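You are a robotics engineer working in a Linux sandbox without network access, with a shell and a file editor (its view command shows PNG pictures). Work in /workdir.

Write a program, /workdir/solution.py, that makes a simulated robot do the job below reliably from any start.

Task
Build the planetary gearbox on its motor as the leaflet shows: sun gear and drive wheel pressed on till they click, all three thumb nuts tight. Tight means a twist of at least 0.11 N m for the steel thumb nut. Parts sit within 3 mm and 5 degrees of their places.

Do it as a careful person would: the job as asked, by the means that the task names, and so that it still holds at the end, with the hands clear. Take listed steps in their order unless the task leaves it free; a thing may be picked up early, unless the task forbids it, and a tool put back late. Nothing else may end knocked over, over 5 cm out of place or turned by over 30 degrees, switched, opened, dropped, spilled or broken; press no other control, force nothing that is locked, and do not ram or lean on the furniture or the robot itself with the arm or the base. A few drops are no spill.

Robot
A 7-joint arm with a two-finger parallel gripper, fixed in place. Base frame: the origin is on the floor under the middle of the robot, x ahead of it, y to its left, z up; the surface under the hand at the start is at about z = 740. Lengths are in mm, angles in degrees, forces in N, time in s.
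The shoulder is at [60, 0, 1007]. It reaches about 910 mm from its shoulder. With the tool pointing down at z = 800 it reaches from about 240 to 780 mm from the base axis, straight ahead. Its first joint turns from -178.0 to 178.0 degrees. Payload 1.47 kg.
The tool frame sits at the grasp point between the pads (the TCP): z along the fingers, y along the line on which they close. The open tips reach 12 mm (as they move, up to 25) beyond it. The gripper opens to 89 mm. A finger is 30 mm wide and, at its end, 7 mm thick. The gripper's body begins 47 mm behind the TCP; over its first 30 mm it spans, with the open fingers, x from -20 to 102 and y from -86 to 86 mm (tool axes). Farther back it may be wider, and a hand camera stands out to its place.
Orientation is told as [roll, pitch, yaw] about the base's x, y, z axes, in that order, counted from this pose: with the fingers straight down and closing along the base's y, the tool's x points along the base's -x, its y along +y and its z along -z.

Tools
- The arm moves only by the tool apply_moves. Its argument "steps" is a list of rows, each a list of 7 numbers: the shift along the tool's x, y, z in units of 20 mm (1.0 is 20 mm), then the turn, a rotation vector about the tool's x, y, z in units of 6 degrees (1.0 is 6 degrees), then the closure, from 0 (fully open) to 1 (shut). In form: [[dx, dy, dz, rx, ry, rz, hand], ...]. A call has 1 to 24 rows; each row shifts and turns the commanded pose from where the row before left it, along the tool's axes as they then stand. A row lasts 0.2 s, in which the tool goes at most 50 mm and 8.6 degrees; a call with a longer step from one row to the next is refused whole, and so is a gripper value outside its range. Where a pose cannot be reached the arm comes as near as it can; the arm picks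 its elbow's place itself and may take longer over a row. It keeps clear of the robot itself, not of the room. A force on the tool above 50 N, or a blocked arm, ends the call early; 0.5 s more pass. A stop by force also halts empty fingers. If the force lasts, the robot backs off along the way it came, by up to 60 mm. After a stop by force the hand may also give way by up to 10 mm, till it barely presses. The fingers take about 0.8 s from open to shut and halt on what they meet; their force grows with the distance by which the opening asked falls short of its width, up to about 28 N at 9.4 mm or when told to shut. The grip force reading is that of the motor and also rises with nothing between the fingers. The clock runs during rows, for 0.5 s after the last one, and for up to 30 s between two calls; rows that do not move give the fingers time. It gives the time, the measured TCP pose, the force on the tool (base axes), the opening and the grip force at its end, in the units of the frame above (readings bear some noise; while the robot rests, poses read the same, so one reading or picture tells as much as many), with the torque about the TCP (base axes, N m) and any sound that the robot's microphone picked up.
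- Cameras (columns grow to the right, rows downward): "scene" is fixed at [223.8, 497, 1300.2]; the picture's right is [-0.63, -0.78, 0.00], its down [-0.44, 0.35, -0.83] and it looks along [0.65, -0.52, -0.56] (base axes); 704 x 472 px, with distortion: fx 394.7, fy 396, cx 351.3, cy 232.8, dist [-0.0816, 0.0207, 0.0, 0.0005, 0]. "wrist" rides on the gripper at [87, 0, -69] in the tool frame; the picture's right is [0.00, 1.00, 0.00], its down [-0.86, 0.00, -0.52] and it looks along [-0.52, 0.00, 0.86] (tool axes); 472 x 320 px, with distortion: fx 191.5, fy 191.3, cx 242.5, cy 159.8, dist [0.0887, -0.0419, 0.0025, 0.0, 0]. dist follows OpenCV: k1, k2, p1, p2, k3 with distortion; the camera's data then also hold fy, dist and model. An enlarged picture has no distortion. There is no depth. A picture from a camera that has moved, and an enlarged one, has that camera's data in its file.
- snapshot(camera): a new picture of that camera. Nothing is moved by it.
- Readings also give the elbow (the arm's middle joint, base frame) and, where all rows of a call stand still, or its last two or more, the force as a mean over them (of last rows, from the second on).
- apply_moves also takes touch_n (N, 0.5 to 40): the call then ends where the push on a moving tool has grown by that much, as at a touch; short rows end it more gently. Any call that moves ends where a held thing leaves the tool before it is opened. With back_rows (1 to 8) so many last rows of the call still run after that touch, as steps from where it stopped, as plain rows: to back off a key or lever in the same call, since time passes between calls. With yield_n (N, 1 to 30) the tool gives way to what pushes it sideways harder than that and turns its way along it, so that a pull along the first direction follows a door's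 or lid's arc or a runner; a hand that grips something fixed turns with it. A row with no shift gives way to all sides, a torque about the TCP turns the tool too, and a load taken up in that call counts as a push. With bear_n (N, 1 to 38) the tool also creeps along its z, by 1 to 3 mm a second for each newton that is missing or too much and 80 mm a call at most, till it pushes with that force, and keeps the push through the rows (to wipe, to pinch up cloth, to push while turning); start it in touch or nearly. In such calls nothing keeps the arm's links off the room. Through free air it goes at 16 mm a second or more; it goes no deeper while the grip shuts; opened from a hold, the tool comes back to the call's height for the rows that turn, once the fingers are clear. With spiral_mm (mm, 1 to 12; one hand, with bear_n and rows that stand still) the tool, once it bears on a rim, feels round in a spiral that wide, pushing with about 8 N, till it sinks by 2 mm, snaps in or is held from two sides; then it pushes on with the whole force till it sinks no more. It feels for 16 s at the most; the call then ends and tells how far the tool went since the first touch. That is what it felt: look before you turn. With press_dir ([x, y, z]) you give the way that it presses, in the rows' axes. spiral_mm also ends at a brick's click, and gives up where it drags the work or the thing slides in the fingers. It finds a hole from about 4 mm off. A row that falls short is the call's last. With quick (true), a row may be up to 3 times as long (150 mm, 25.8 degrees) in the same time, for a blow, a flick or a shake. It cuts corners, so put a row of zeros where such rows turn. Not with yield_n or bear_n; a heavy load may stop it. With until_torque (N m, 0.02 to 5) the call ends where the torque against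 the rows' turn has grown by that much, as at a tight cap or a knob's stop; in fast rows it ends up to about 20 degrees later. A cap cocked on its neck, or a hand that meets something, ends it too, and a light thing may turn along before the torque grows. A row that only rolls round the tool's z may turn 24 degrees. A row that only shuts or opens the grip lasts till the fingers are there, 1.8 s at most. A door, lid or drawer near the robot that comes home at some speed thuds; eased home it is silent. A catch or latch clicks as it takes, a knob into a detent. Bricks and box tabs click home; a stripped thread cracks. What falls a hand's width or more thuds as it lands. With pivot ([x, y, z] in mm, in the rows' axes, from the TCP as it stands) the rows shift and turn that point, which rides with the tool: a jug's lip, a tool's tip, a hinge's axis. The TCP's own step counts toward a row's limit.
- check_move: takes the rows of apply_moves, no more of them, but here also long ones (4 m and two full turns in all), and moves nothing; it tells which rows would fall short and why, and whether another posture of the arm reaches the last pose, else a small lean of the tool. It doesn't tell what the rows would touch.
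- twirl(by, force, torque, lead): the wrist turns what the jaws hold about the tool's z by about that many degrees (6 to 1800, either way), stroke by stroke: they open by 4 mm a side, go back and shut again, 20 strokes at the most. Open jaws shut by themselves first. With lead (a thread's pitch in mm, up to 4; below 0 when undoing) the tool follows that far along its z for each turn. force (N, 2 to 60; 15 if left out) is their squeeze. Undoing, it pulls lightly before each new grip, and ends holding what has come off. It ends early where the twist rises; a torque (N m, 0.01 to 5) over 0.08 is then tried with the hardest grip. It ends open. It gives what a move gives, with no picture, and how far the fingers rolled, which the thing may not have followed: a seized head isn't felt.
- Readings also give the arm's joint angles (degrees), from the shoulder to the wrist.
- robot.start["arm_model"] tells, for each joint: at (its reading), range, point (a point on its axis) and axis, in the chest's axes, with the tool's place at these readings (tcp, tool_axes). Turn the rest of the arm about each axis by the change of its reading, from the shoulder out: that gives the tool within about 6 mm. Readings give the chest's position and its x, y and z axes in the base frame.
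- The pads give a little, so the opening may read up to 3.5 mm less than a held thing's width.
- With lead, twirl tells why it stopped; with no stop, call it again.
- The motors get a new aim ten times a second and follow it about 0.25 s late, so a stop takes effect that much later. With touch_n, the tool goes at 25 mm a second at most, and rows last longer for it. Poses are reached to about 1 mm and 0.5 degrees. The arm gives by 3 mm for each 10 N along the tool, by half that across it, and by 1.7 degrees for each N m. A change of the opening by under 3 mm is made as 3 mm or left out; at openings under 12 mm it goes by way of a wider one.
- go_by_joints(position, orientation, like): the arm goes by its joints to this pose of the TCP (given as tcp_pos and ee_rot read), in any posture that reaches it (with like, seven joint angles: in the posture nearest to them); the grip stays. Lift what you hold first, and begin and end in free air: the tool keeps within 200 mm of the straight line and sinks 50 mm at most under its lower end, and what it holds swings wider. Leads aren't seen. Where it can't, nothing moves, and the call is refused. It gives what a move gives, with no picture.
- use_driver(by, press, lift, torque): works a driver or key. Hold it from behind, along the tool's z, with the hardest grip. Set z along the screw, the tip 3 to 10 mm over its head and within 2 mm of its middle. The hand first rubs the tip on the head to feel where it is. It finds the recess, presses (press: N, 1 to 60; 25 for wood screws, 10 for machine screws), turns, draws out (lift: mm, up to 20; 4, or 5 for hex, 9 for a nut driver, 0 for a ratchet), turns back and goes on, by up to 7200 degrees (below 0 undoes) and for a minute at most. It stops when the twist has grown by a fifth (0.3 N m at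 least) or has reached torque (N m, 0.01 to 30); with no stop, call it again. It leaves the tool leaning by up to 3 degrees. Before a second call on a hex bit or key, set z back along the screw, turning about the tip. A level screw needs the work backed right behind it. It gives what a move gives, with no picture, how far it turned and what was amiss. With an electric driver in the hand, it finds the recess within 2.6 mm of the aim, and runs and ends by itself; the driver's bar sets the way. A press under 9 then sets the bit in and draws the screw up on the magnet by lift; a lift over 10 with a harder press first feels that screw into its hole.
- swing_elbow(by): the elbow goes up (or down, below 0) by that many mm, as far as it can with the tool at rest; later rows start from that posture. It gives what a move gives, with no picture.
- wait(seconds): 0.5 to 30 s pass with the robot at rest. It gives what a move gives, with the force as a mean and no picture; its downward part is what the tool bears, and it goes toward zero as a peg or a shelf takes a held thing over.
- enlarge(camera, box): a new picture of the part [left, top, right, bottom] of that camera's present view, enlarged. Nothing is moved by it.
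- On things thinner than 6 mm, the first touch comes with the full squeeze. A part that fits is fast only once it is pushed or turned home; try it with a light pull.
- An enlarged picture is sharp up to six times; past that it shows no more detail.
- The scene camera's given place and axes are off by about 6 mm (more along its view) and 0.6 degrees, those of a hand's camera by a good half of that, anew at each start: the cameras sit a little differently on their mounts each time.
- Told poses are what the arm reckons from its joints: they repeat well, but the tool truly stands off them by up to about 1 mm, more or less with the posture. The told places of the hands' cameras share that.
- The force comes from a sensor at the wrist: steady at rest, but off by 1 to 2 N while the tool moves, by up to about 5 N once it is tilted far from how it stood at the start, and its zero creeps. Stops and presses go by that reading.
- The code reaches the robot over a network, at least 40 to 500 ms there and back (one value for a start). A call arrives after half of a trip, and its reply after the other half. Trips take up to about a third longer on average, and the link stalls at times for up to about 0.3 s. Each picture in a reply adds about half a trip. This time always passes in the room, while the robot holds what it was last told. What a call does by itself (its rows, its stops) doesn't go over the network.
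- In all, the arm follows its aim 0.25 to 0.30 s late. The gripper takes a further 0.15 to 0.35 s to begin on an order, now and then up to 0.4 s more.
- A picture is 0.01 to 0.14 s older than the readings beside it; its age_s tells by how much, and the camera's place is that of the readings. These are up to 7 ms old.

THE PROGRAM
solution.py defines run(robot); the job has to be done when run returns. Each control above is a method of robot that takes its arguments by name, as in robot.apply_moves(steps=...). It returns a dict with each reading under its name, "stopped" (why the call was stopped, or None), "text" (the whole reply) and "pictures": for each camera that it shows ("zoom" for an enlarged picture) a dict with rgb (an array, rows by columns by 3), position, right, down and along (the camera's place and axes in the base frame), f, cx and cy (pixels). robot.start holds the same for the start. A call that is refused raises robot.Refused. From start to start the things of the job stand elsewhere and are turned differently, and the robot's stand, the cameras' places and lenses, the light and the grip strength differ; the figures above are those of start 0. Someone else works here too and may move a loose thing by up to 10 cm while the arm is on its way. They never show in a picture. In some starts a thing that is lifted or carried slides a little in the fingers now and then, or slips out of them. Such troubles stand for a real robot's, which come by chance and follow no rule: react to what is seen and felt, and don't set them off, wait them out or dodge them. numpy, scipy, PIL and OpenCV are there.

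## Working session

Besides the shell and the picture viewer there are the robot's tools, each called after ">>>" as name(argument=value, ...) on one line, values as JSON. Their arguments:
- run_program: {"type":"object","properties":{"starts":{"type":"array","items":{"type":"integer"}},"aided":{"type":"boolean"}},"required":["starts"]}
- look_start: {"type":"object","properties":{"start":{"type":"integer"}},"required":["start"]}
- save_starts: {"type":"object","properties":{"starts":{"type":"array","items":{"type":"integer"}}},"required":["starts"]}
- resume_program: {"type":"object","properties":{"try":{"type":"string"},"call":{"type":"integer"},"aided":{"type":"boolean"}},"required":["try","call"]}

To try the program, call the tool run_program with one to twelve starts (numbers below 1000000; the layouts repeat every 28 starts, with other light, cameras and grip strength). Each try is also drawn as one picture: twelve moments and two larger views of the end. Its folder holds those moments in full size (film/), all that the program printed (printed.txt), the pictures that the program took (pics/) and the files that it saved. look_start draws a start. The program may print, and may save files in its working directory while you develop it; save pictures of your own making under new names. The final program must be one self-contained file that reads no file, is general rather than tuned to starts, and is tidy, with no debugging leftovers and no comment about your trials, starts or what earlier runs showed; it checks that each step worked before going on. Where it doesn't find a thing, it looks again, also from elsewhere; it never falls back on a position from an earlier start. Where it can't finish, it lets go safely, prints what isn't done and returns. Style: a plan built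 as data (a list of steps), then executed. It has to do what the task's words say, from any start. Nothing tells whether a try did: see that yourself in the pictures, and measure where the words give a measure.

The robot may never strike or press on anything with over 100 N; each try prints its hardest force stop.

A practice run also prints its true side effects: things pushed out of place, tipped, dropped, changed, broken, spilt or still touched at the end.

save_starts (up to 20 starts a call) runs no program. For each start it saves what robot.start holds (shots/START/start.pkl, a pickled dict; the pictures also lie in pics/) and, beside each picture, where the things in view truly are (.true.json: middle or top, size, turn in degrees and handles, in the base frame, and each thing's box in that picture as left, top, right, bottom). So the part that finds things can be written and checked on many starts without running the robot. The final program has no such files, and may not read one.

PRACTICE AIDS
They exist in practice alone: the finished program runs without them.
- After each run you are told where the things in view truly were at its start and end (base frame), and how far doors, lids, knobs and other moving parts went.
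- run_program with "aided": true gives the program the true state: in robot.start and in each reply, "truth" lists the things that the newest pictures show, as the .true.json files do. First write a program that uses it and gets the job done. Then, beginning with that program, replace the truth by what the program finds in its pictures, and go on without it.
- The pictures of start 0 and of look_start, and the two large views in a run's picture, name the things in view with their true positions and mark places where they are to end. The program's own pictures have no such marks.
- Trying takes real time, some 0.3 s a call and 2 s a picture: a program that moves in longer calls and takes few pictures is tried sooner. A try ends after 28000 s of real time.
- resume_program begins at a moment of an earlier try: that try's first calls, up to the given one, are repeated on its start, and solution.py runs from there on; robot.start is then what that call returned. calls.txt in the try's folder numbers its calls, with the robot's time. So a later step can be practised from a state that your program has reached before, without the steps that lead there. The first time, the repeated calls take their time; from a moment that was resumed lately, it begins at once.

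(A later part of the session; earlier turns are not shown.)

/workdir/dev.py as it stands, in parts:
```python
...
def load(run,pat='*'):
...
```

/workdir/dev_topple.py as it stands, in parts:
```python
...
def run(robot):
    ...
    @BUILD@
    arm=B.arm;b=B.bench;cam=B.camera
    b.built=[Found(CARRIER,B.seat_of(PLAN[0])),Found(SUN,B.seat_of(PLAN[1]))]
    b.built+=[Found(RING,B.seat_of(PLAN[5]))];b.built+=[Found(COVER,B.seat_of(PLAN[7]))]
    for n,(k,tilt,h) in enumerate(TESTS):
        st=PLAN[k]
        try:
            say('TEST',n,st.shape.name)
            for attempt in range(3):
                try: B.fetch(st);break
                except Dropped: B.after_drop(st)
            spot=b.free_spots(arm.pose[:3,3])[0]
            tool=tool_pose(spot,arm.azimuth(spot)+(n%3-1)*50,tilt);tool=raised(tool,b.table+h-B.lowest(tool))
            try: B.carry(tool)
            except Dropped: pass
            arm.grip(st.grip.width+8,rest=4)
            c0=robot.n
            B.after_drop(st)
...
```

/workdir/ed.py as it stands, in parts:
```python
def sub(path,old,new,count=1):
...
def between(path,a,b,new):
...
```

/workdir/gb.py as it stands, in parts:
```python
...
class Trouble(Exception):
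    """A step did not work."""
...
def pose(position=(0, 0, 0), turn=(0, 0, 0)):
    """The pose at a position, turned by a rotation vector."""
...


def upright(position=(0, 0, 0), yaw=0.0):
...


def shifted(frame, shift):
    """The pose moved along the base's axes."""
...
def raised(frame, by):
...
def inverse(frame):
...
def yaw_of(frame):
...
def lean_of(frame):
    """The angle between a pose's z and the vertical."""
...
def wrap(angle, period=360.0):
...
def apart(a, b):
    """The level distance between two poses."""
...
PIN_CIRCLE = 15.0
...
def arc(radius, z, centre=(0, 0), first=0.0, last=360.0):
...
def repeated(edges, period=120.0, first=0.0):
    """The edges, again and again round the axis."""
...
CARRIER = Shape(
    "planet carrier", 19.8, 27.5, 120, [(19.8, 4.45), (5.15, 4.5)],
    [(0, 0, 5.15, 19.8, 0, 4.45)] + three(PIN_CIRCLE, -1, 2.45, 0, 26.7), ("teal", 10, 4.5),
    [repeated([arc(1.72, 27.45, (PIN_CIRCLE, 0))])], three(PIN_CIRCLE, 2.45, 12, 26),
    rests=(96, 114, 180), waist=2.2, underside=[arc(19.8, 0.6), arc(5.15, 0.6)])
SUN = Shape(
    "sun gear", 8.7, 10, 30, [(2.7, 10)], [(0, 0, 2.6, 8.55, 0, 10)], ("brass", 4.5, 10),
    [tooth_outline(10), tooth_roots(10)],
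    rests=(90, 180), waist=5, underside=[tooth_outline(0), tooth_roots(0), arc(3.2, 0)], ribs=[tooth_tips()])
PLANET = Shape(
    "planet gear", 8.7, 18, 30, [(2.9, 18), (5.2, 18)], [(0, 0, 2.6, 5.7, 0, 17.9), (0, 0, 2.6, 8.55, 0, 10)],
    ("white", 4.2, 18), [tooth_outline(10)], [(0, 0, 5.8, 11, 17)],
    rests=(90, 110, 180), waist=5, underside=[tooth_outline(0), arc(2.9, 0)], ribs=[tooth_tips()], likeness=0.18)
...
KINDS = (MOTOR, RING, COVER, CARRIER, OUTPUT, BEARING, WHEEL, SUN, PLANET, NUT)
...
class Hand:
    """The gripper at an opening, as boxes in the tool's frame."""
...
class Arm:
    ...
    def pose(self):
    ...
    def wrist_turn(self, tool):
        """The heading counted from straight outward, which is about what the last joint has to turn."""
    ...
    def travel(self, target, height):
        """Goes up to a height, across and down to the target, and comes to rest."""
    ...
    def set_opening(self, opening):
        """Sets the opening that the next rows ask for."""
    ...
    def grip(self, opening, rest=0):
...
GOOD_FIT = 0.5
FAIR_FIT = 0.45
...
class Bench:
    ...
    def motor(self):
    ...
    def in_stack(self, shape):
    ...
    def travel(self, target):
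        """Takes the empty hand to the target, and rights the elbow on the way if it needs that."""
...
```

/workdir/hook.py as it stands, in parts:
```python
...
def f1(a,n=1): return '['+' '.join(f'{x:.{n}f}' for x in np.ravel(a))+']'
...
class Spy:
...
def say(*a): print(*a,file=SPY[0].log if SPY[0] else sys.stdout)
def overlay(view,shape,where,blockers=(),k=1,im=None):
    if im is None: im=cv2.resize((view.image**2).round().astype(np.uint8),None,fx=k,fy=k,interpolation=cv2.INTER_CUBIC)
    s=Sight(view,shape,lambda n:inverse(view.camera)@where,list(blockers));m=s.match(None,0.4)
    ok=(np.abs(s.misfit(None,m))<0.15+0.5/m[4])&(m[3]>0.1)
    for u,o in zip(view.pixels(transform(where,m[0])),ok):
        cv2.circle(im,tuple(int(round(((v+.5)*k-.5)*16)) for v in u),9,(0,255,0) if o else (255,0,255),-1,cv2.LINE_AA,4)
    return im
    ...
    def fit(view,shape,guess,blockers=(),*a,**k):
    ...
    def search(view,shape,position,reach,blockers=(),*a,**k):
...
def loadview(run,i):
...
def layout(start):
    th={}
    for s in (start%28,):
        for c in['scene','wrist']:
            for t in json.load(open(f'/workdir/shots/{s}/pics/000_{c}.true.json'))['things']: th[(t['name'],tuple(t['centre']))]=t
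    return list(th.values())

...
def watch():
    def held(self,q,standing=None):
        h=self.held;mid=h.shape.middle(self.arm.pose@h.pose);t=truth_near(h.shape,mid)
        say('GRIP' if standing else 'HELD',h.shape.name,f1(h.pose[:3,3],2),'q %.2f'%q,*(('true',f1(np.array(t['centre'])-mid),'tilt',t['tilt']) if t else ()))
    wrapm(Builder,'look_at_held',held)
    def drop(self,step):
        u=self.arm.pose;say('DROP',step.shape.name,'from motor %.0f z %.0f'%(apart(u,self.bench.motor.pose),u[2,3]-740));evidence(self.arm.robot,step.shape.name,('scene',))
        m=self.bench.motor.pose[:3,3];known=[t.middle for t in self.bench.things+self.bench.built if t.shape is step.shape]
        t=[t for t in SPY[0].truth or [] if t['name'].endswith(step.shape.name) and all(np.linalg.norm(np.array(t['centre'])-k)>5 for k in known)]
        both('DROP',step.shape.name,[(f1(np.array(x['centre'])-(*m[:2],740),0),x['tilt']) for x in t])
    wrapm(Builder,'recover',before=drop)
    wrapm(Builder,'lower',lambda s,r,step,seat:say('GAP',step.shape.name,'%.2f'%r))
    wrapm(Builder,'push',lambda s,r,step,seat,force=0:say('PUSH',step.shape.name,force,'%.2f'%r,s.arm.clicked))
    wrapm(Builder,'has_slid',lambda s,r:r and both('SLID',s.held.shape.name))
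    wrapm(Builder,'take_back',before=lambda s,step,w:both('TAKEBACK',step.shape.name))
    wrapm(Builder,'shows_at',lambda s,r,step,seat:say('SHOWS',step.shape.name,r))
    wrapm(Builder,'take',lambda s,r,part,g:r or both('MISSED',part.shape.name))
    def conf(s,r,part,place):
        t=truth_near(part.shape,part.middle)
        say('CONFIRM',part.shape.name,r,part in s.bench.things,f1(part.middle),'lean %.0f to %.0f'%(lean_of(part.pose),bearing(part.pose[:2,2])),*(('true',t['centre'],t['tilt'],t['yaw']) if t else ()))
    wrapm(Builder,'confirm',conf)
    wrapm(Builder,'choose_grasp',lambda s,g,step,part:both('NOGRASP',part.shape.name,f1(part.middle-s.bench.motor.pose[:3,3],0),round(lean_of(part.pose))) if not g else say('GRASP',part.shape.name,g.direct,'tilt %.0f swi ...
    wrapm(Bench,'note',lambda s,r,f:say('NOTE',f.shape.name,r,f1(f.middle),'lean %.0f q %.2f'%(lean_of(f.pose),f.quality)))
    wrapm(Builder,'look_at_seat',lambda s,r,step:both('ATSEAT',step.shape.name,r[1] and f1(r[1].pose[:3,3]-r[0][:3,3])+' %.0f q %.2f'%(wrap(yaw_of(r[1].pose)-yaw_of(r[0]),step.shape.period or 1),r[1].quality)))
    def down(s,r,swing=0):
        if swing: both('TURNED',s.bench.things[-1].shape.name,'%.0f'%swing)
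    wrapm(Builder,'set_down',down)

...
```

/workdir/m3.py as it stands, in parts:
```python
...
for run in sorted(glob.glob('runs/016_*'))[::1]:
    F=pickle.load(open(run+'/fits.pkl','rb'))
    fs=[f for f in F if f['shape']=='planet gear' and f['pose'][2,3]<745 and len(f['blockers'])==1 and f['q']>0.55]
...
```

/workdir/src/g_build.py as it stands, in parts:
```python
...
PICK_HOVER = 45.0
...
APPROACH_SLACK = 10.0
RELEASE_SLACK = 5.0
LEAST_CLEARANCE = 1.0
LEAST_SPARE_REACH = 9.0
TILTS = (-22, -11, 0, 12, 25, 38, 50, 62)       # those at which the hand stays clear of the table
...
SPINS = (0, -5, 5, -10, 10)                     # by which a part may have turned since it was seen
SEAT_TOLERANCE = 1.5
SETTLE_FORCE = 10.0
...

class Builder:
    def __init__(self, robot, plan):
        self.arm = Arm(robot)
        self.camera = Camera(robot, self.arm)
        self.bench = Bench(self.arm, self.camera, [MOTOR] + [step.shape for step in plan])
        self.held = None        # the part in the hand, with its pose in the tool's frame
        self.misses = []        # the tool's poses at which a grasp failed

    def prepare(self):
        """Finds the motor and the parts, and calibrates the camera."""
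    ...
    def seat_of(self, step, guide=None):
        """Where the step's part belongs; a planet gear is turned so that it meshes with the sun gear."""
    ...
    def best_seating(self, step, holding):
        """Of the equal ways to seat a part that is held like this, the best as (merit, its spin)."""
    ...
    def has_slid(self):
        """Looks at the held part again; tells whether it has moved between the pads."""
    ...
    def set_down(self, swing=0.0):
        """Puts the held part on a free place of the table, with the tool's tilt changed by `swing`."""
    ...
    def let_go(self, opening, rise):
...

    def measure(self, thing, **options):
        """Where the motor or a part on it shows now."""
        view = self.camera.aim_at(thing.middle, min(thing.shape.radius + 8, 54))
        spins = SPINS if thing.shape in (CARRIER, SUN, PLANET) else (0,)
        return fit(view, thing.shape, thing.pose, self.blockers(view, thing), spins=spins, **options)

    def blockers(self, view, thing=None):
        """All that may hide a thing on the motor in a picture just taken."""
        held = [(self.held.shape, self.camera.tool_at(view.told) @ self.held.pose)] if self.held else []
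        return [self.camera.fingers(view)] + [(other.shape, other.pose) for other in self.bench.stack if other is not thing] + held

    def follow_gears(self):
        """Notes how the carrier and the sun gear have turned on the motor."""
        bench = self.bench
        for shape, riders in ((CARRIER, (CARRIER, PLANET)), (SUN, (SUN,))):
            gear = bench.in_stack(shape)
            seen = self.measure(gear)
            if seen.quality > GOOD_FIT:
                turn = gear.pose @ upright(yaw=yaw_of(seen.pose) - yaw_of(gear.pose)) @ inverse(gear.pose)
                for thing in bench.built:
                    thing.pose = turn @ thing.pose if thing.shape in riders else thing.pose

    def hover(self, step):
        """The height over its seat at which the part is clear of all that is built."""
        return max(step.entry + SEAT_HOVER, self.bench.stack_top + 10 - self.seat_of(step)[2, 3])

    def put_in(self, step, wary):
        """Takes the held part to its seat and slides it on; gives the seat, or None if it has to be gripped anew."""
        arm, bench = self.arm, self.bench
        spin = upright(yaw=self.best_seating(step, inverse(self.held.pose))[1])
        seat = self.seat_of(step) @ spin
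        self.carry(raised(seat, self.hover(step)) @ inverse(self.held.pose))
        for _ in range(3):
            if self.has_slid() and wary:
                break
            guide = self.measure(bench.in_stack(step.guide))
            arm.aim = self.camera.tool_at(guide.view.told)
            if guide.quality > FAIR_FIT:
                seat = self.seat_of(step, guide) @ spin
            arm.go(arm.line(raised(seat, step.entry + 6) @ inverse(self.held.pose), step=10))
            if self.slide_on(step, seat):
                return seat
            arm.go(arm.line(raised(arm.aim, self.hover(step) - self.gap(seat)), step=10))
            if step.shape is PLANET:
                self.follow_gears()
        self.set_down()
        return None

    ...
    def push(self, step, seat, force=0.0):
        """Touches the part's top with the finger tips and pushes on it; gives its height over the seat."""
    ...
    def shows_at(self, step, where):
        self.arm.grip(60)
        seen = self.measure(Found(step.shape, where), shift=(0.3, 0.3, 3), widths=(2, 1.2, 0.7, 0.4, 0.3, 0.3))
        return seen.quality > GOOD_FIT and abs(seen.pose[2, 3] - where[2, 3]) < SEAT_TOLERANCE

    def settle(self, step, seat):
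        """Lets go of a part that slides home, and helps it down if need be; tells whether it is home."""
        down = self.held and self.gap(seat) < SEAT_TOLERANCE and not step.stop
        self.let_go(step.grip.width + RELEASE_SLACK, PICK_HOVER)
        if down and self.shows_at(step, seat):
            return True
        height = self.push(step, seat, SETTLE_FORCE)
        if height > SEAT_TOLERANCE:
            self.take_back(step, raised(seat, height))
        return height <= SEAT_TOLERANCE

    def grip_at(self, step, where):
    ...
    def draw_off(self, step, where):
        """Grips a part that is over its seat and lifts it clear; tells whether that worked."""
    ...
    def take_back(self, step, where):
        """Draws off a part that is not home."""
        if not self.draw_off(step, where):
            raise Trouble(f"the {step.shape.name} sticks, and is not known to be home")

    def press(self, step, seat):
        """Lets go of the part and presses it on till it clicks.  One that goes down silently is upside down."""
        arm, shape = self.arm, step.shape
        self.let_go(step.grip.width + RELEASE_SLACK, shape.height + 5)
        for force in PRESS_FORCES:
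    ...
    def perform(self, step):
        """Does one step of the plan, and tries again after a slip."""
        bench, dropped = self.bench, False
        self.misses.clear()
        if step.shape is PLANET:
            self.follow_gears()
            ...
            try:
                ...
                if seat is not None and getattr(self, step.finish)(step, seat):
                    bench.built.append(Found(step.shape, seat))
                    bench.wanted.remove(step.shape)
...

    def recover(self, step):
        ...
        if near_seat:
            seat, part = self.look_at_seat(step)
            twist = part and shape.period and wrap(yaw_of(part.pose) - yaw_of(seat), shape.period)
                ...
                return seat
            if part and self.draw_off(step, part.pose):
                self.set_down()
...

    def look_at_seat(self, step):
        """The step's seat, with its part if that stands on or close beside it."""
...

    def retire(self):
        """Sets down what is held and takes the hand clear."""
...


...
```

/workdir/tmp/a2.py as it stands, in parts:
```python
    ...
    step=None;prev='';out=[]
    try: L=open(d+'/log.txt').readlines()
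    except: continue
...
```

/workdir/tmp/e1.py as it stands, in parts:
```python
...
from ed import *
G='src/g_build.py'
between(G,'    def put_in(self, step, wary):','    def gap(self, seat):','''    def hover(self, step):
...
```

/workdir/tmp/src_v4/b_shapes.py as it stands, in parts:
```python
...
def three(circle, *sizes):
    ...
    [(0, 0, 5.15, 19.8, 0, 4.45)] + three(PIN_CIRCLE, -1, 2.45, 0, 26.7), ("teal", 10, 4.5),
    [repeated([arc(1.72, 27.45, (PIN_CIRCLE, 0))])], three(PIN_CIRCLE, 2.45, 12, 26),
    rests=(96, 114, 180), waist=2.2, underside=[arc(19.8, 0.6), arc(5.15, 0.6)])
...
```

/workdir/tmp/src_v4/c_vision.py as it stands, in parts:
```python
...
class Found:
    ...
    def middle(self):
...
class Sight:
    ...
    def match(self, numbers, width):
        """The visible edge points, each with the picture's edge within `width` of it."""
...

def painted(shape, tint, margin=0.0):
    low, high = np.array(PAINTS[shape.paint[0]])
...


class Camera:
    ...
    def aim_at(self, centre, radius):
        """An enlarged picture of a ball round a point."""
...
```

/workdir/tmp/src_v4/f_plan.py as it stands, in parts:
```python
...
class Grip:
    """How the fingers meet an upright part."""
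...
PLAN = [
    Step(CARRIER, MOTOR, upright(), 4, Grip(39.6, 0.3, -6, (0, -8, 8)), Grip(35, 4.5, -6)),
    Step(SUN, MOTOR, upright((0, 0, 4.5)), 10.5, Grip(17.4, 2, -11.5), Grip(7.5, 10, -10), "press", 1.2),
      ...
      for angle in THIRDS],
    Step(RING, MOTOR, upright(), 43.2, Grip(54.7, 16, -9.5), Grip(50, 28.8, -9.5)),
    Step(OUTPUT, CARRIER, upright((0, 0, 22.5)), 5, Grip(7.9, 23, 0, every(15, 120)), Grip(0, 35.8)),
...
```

```bash
cd /workdir; cat > tmp/e3.py <<'EOF'
import sys; sys.path.insert(0,'/workdir')
from ed import *
G='src/g_build.py'
between(G,'    def measure(self, thing, **options):','    def blockers(self, view, thing=None):','''    def measure(self, thing, **options):
        """Where the motor or a part on it shows now."""
        view = self.camera.aim_at(thing.middle, min(thing.shape.radius + 8, 54))
        return fit(view, thing.shape, thing.pose, self.blockers(view, thing), **options)

''')
between(G,'    def follow_gears(self):','    def hover(self, step):','''    def follow_gears(self):
        """Notes how the carrier and the sun gear have turned on the motor."""
        bench = self.bench
        if not self.held:
            self.arm.grip(LOOK_OPENING)
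        for shape, riders in ((CARRIER, (CARRIER, PLANET)), (SUN, (SUN,))):
            gear = bench.in_stack(shape)
            seen = self.measure(gear, spins=SPINS)
            if seen.quality > GOOD_FIT:
                turn = gear.pose @ upright(yaw=yaw_of(seen.pose) - yaw_of(gear.pose)) @ inverse(gear.pose)
                for thing in bench.built:
                    thing.pose = turn @ thing.pose if thing.shape in riders else thing.pose

    def locate(self, step):
        """Looks at the step's seat from two sides; gives the seat, and the part if that stands on or close beside it."""
        arm, shape, holding = self.arm, step.shape, step.grip.holding
        (_, spin), turn = max((self.best_seating(step, holding(turn)), turn) for turn in step.grip.turns)
        above = self.seat_of(step) @ upright((0, 0, self.hover(step)), spin)
        finds = []
        arm.set_opening(LOOK_OPENING)
        for aside in (np.copysign(90, arm.wrist_turn(above @ holding(turn))), 0):
            self.bench.travel(above @ holding(turn - aside))
            if step.guide is CARRIER:
                self.follow_gears()
            seat = self.seat_of(step) @ upright(yaw=spin)
            view = self.camera.aim_at(shape.middle(raised(seat, step.entry / 2)), shape.radius + step.entry / 3 + 12)
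            options = (search(view, shape, raised(seat, gap)[:3, 3], 8, self.blockers(view), slack=3)
                       for gap in np.arange(0, step.entry + 6, 4))
            finds.append([found for found in options if found and found.quality > FAIR_FIT])
        parts = [part for part in map(seen_twice, product(*finds)) if part and part.pose[2, 3] > seat[2, 3] - 2]
        return seat, max(parts, key=lambda part: part.quality, default=None)

''')
sub(G,'''            if step.shape is PLANET:
                self.follow_gears()
        self.set_down()
''','''        self.set_down()
''')
sub(G,'''            guide = self.measure(bench.in_stack(step.guide))
''','''            guide = self.measure(bench.in_stack(step.guide), spins=SPINS if attempt else (0,))
''')
sub(G,'''        for _ in range(3):
            if self.has_slid() and wary:''','''        for attempt in range(3):
            if self.has_slid() and wary:''')
sub(G,'''        self.arm.grip(60)
        seen = self.measure(Found(step.shape, where), shift=(0.3, 0.3, 3), widths=(2, 1.2, 0.7, 0.4, 0.3, 0.3))
''','''        self.arm.grip(LOOK_OPENING)
        seen = self.measure(Found(step.shape, where), shift=(0.3, 0.3, 3), widths=(2, 1.2, 0.7, 0.4, 0.3, 0.3),
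                            spins=SPINS if step.shape is PLANET else (0,))
''')
between(G,'        down = self.held and self.gap(seat) < SEAT_TOLERANCE and not step.stop','        height = self.push(step, seat, SETTLE_FORCE)','''        down = self.held and self.gap(seat) < SEAT_TOLERANCE
        self.let_go(step.grip.width + RELEASE_SLACK, PICK_HOVER)
        if not step.stop:
            if down and self.shows_at(step, seat):
                return True
            seat, part = self.locate(step)
            if in_line(part, seat) and part.pose[2, 3] < seat[2, 3] + SEAT_TOLERANCE:
                return True
''')
sub(G,'''        if not self.draw_off(step, where):
            raise Trouble(f"the {step.shape.name} sticks, and is not known to be home")
''','''        if not self.draw_off(step, where):
            _, part = self.locate(step)
            if not part:
                raise Dropped
            if not self.draw_off(step, part.pose):
                raise Trouble(f"the {step.shape.name} sticks, and is not known to be home")
''')
sub(G,'''        if step.shape is PLANET:
            self.follow_gears()
        for attempt''','''        if step.guide is CARRIER:
            self.follow_gears()
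        for attempt''')
sub(G,"bench.built.append(Found(step.shape, seat))","bench.built.append(Found(step.shape, self.seat_of(step)))")
between(G,'            seat, part = self.look_at_seat(step)','            if part and self.draw_off','''            seat, part = self.locate(step)
            if in_line(part, seat):
                return seat
''')
between(G,'    def look_at_seat(self, step):','    def retire(self):','')
sub(G,"RELEASE_SLACK = 5.0\n","RELEASE_SLACK = 5.0\nLOOK_OPENING = 60.0\n")
sub(G,'''class Builder:
''','''def in_line(part, seat):
    """Whether a part, if there is one, is right over a seat and turned like it."""
    return part and apart(part.pose, seat) < 2 and abs(wrap(yaw_of(part.pose) - yaw_of(seat), part.shape.period or 1)) < 6


class Builder:
''')
V='src/c_vision.py'
sub(V,'''def painted(shape, tint''','''def seen_twice(finds):
    """The part at the place where the lines of sight to two finds of it meet, or None if they do not."""
    eyes = np.array([found.view.camera[:3, 3] for found in finds])
    rays = np.array([found.middle for found in finds]) - eyes
    first, second = eyes + rays * np.linalg.lstsq(rays.T * (1, -1), eyes[1] - eyes[0], rcond=None)[0][:, None]
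    best = max(finds, key=lambda found: found.quality)
    if np.linalg.norm(first - second) > 1.5:
        return None
    return Found(best.shape, shifted(best.pose, (first + second) / 2 - best.middle), np.mean([found.quality for found in finds]))


def painted(shape, tint''')
P='src/f_plan.py'
sub(P,"Grip(35, 4.5, -6)","Grip(20, 27.5, -6)")
sub(P,"Grip(50, 28.8, -9.5)","Grip(45, 28.8, -9.5)")
sub('hook.py',"'look_at_seat'","'locate'")
EOF
python3 tmp/e3.py && ./build.sh && python3 -c "import hook"
cat > t17.py <<'EOF'
# carrier yaw fits on saved views, by variant
import glob,re,sys,pickle
from hook import *
S={s.name:s for s in KINDS}
base=list(CARRIER.outlines)
extra=repeated([arc(2.42,26.7,(PIN_CIRCLE,0))])
for d in sorted(glob.glob('runs/02[3-5]_*')):
    F=pickle.load(open(d+'/fits.pkl','rb'));step=None;prev='';last=None;out=[]
    for l in open(d+'/log.txt'):
        if l.startswith('STEP'): step=int(l.split()[1])
        m=re.match(r'   fit planet carrier v\[(\d+)\]',l)
        if m and step in(2,3,4):
            i=int(m.group(1));f=[f for f in F if f['ids']==[i]][0]
            if not prev.startswith('HELD'): last=f['pose']
            elif f['ids'] and last is not None:
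                v=loadview(d,i);bl=[(S[b] if isinstance(b,str) else Hand(b),w) for b,w in f['blockers']];r=[]
                for ol in (base,base+[extra]):
                    CARRIER.outlines=ol
                    for sp in ((0,),SPINS):
                        g=fit(v,CARRIER,last,bl,spins=sp);r.append(wrap(yaw_of(g.pose)-yaw_of(last)))
                if np.abs(r).max()>1.4: out.append(f'{i}:{f1(r)}')
        prev=l
    if out: print(d[5:],*out)
EOF
python3 t17.py
```

```text
023_start189 275:[-0.2 5.7 -0.2 -0.2] 419:[1.5 1.4 1.4 1.4]
023_start193 213:[0.2 -9.7 0.2 0.2]
023_start197 331:[-1.5 5.1 -1.6 -1.6]
023_start198 189:[3.1 3.1 3.2 3.2]
024_start202 283:[-0.2 -3.8 -0.2 -0.1]
024_start205 247:[1.6 1.6 1.6 1.6]
024_start209 125:[-0.1 -4.4 -0.1 -0.1]
024_start211 264:[2.5 2.5 2.5 2.6]
025_start213 199:[-0.4 -13.6 -0.3 -0.3]
025_start216 203:[-0.6 10.8 -1.2 -1.2]
025_start218 190:[-0.2 5.4 -0.2 -0.2]
025_start221 157:[-1.6 -1.6 -1.7 -1.8]
025_start222 159:[0.3 5.4 0.3 0.2] 191:[1.4 1.4 1.4 1.4]
```

```bash
cd /workdir; cat > t18.py <<'EOF'
import glob,re,sys,pickle,collections
from hook import *
S={s.name:s for s in KINDS}
base=list(CARRIER.outlines)
extra=repeated([arc(2.42,26.7,(PIN_CIRCLE,0))])
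R=collections.defaultdict(list)
for d in sorted(glob.glob('runs/02[3-5]_*')):
    F=pickle.load(open(d+'/fits.pkl','rb'))
    for f in F:
        if f['shape']!='planet carrier' or f['q']<0.3: continue
        v=loadview(d,f['ids'][0]);bl=[(S[b] if isinstance(b,str) else Hand(b),w) for b,w in f['blockers']];r=[]
        for ol in (base,base+[extra]):
            CARRIER.outlines=ol
            g=fit(v,CARRIER,f['pose'],bl,widths=(0.4,0.3));r.append(g.quality)
        R[(f['tag'],lean_of(f['pose'])>30,f['q']>0.6)].append(r)
for k,v in sorted(R.items()):
    v=np.array(v);print(k,len(v),v.mean(0).round(3),v.min(0).round(2),v.max(0).round(2))
EOF
python3 t18.py; python3 - <<'EOF'
import sys; sys.path.insert(0,'/workdir')
from ed import *
sub('src/b_shapes.py',"[repeated([arc(1.72, 27.45, (PIN_CIRCLE, 0))])], three(PIN_CIRCLE, 2.45, 12, 26),","[repeated([arc(1.72, 27.45, (PIN_CIRCLE, 0)), arc(2.42, 26.7, (PIN_CIRCLE, 0))])], three(PIN_CIRCLE, 2.45, 12, 26),")
EOF
./build.sh; grep -n -B3 -A12 "^MISSED" runs/025_start217/log.txt | cut -c1-170 | head -40
```

```text
('fit', np.False_, np.False_) 2 [0.487 0.396] [0.47 0.39] [0.5  0.41]
('fit', np.False_, np.True_) 284 [0.843 0.834] [0.71 0.65] [0.97 0.95]
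('search', np.False_, np.False_) 99 [0.456 0.379] [0.34 0.29] [0.57 0.52]
('search', np.False_, np.True_) 93 [0.85  0.839] [0.65 0.6 ] [0.98 0.95]
('search', np.True_, np.False_) 13 [0.367 0.36 ] [0.3  0.27] [0.5  0.55]
('search', np.True_, np.True_) 5 [0.767 0.785] [0.72 0.74] [0.81 0.83]
230-#138 t228 mv2  P[461.8 249.9 777.1] R[-0.4 0.2 -148.9] F[-0.1 -0.1 0.1] T[0.02 -0.04 0.00] w0.0 g21.7 J3 1  
231-#139 t229 mv2  P[461.8 249.9 777.1] R[-0.4 0.2 -148.9] F[-0.1 -0.1 0.1] T[0.02 0.00 0.00] w22.1 g0.0 J3 1  
232-#140 t231 mv5  P[461.2 249.7 821.5] R[-0.4 0.2 -148.9] F[-0.1 0.0 0.1] T[-0.01 -0.01 0.00] w22.1 g0.1 J3 1  
233:MISSED planet gear
234-#141 t234 mv10  P[417.3 221.7 930.3] R[-0.1 14.8 -148.3] F[-0.3 0.1 -0.1] T[0.01 0.00 0.00] w88.8 g0.1 J3 -2  
235-   search planet gear v[148] [451.18 299.94 741.05] yaw 12.2 lean 0 q 0.75 n 186
236-NOTE planet gear True [451.2 299.9 750.0] lean 0 q 0.75
237-   search steel thumb nut v[148] [452.25 301.32 739.12] yaw 0.0 lean 0 q 0.29 n 73
238-   search steel thumb nut v[149] [557.00 98.09 739.61] yaw 0.0 lean 0 q 0.24 n 79
239-   search steel thumb nut v[150] [625.46 98.27 740.20] yaw 0.0 lean 0 q 0.25 n 82
240-GRASP planet gear True tilt 0 swing 0 wrist -5
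241-#151 t242 mv11  P[452.9 301.0 821.6] R[0.1 -0.2 -147.9] F[-0.1 0.1 0.1] T[-0.01 -0.01 0.00] w20.8 g0.0 J3 2  
242-   search planet gear v[152] [451.77 300.97 740.32] yaw 12.0 lean 0 q 0.91 n 147
243-CONFIRM planet gear True True [451.8 301.0 749.3] lean 0 to -144 true [452.0, 301.0, 749.0] 0 -168.0
244-#153 t256 mv11 {'touch_n': 4} P[453.6 301.7 777.7] R[0.1 -0.1 -147.9] F[-0.4 0.2 -0.2] T[-0.03 -0.05 0.00] w20.8 g0.1 J3 2  
245-#154 t257 mv2 {'touch_n': 4} P[453.5 301.6 776.8] R[0.1 -0.1 -147.9] F[0.0 0.2 -0.2] T[-0.03 -0.01 0.01] w20.8 g0.1 J3 2  
```

```bash
cd /workdir; du -sh runs; df -h . | tail -1; rm -rf runs/00*/v runs/01*/v
```

```text
15G	runs
/dev/vda        252G   17G   66G  20% /
```

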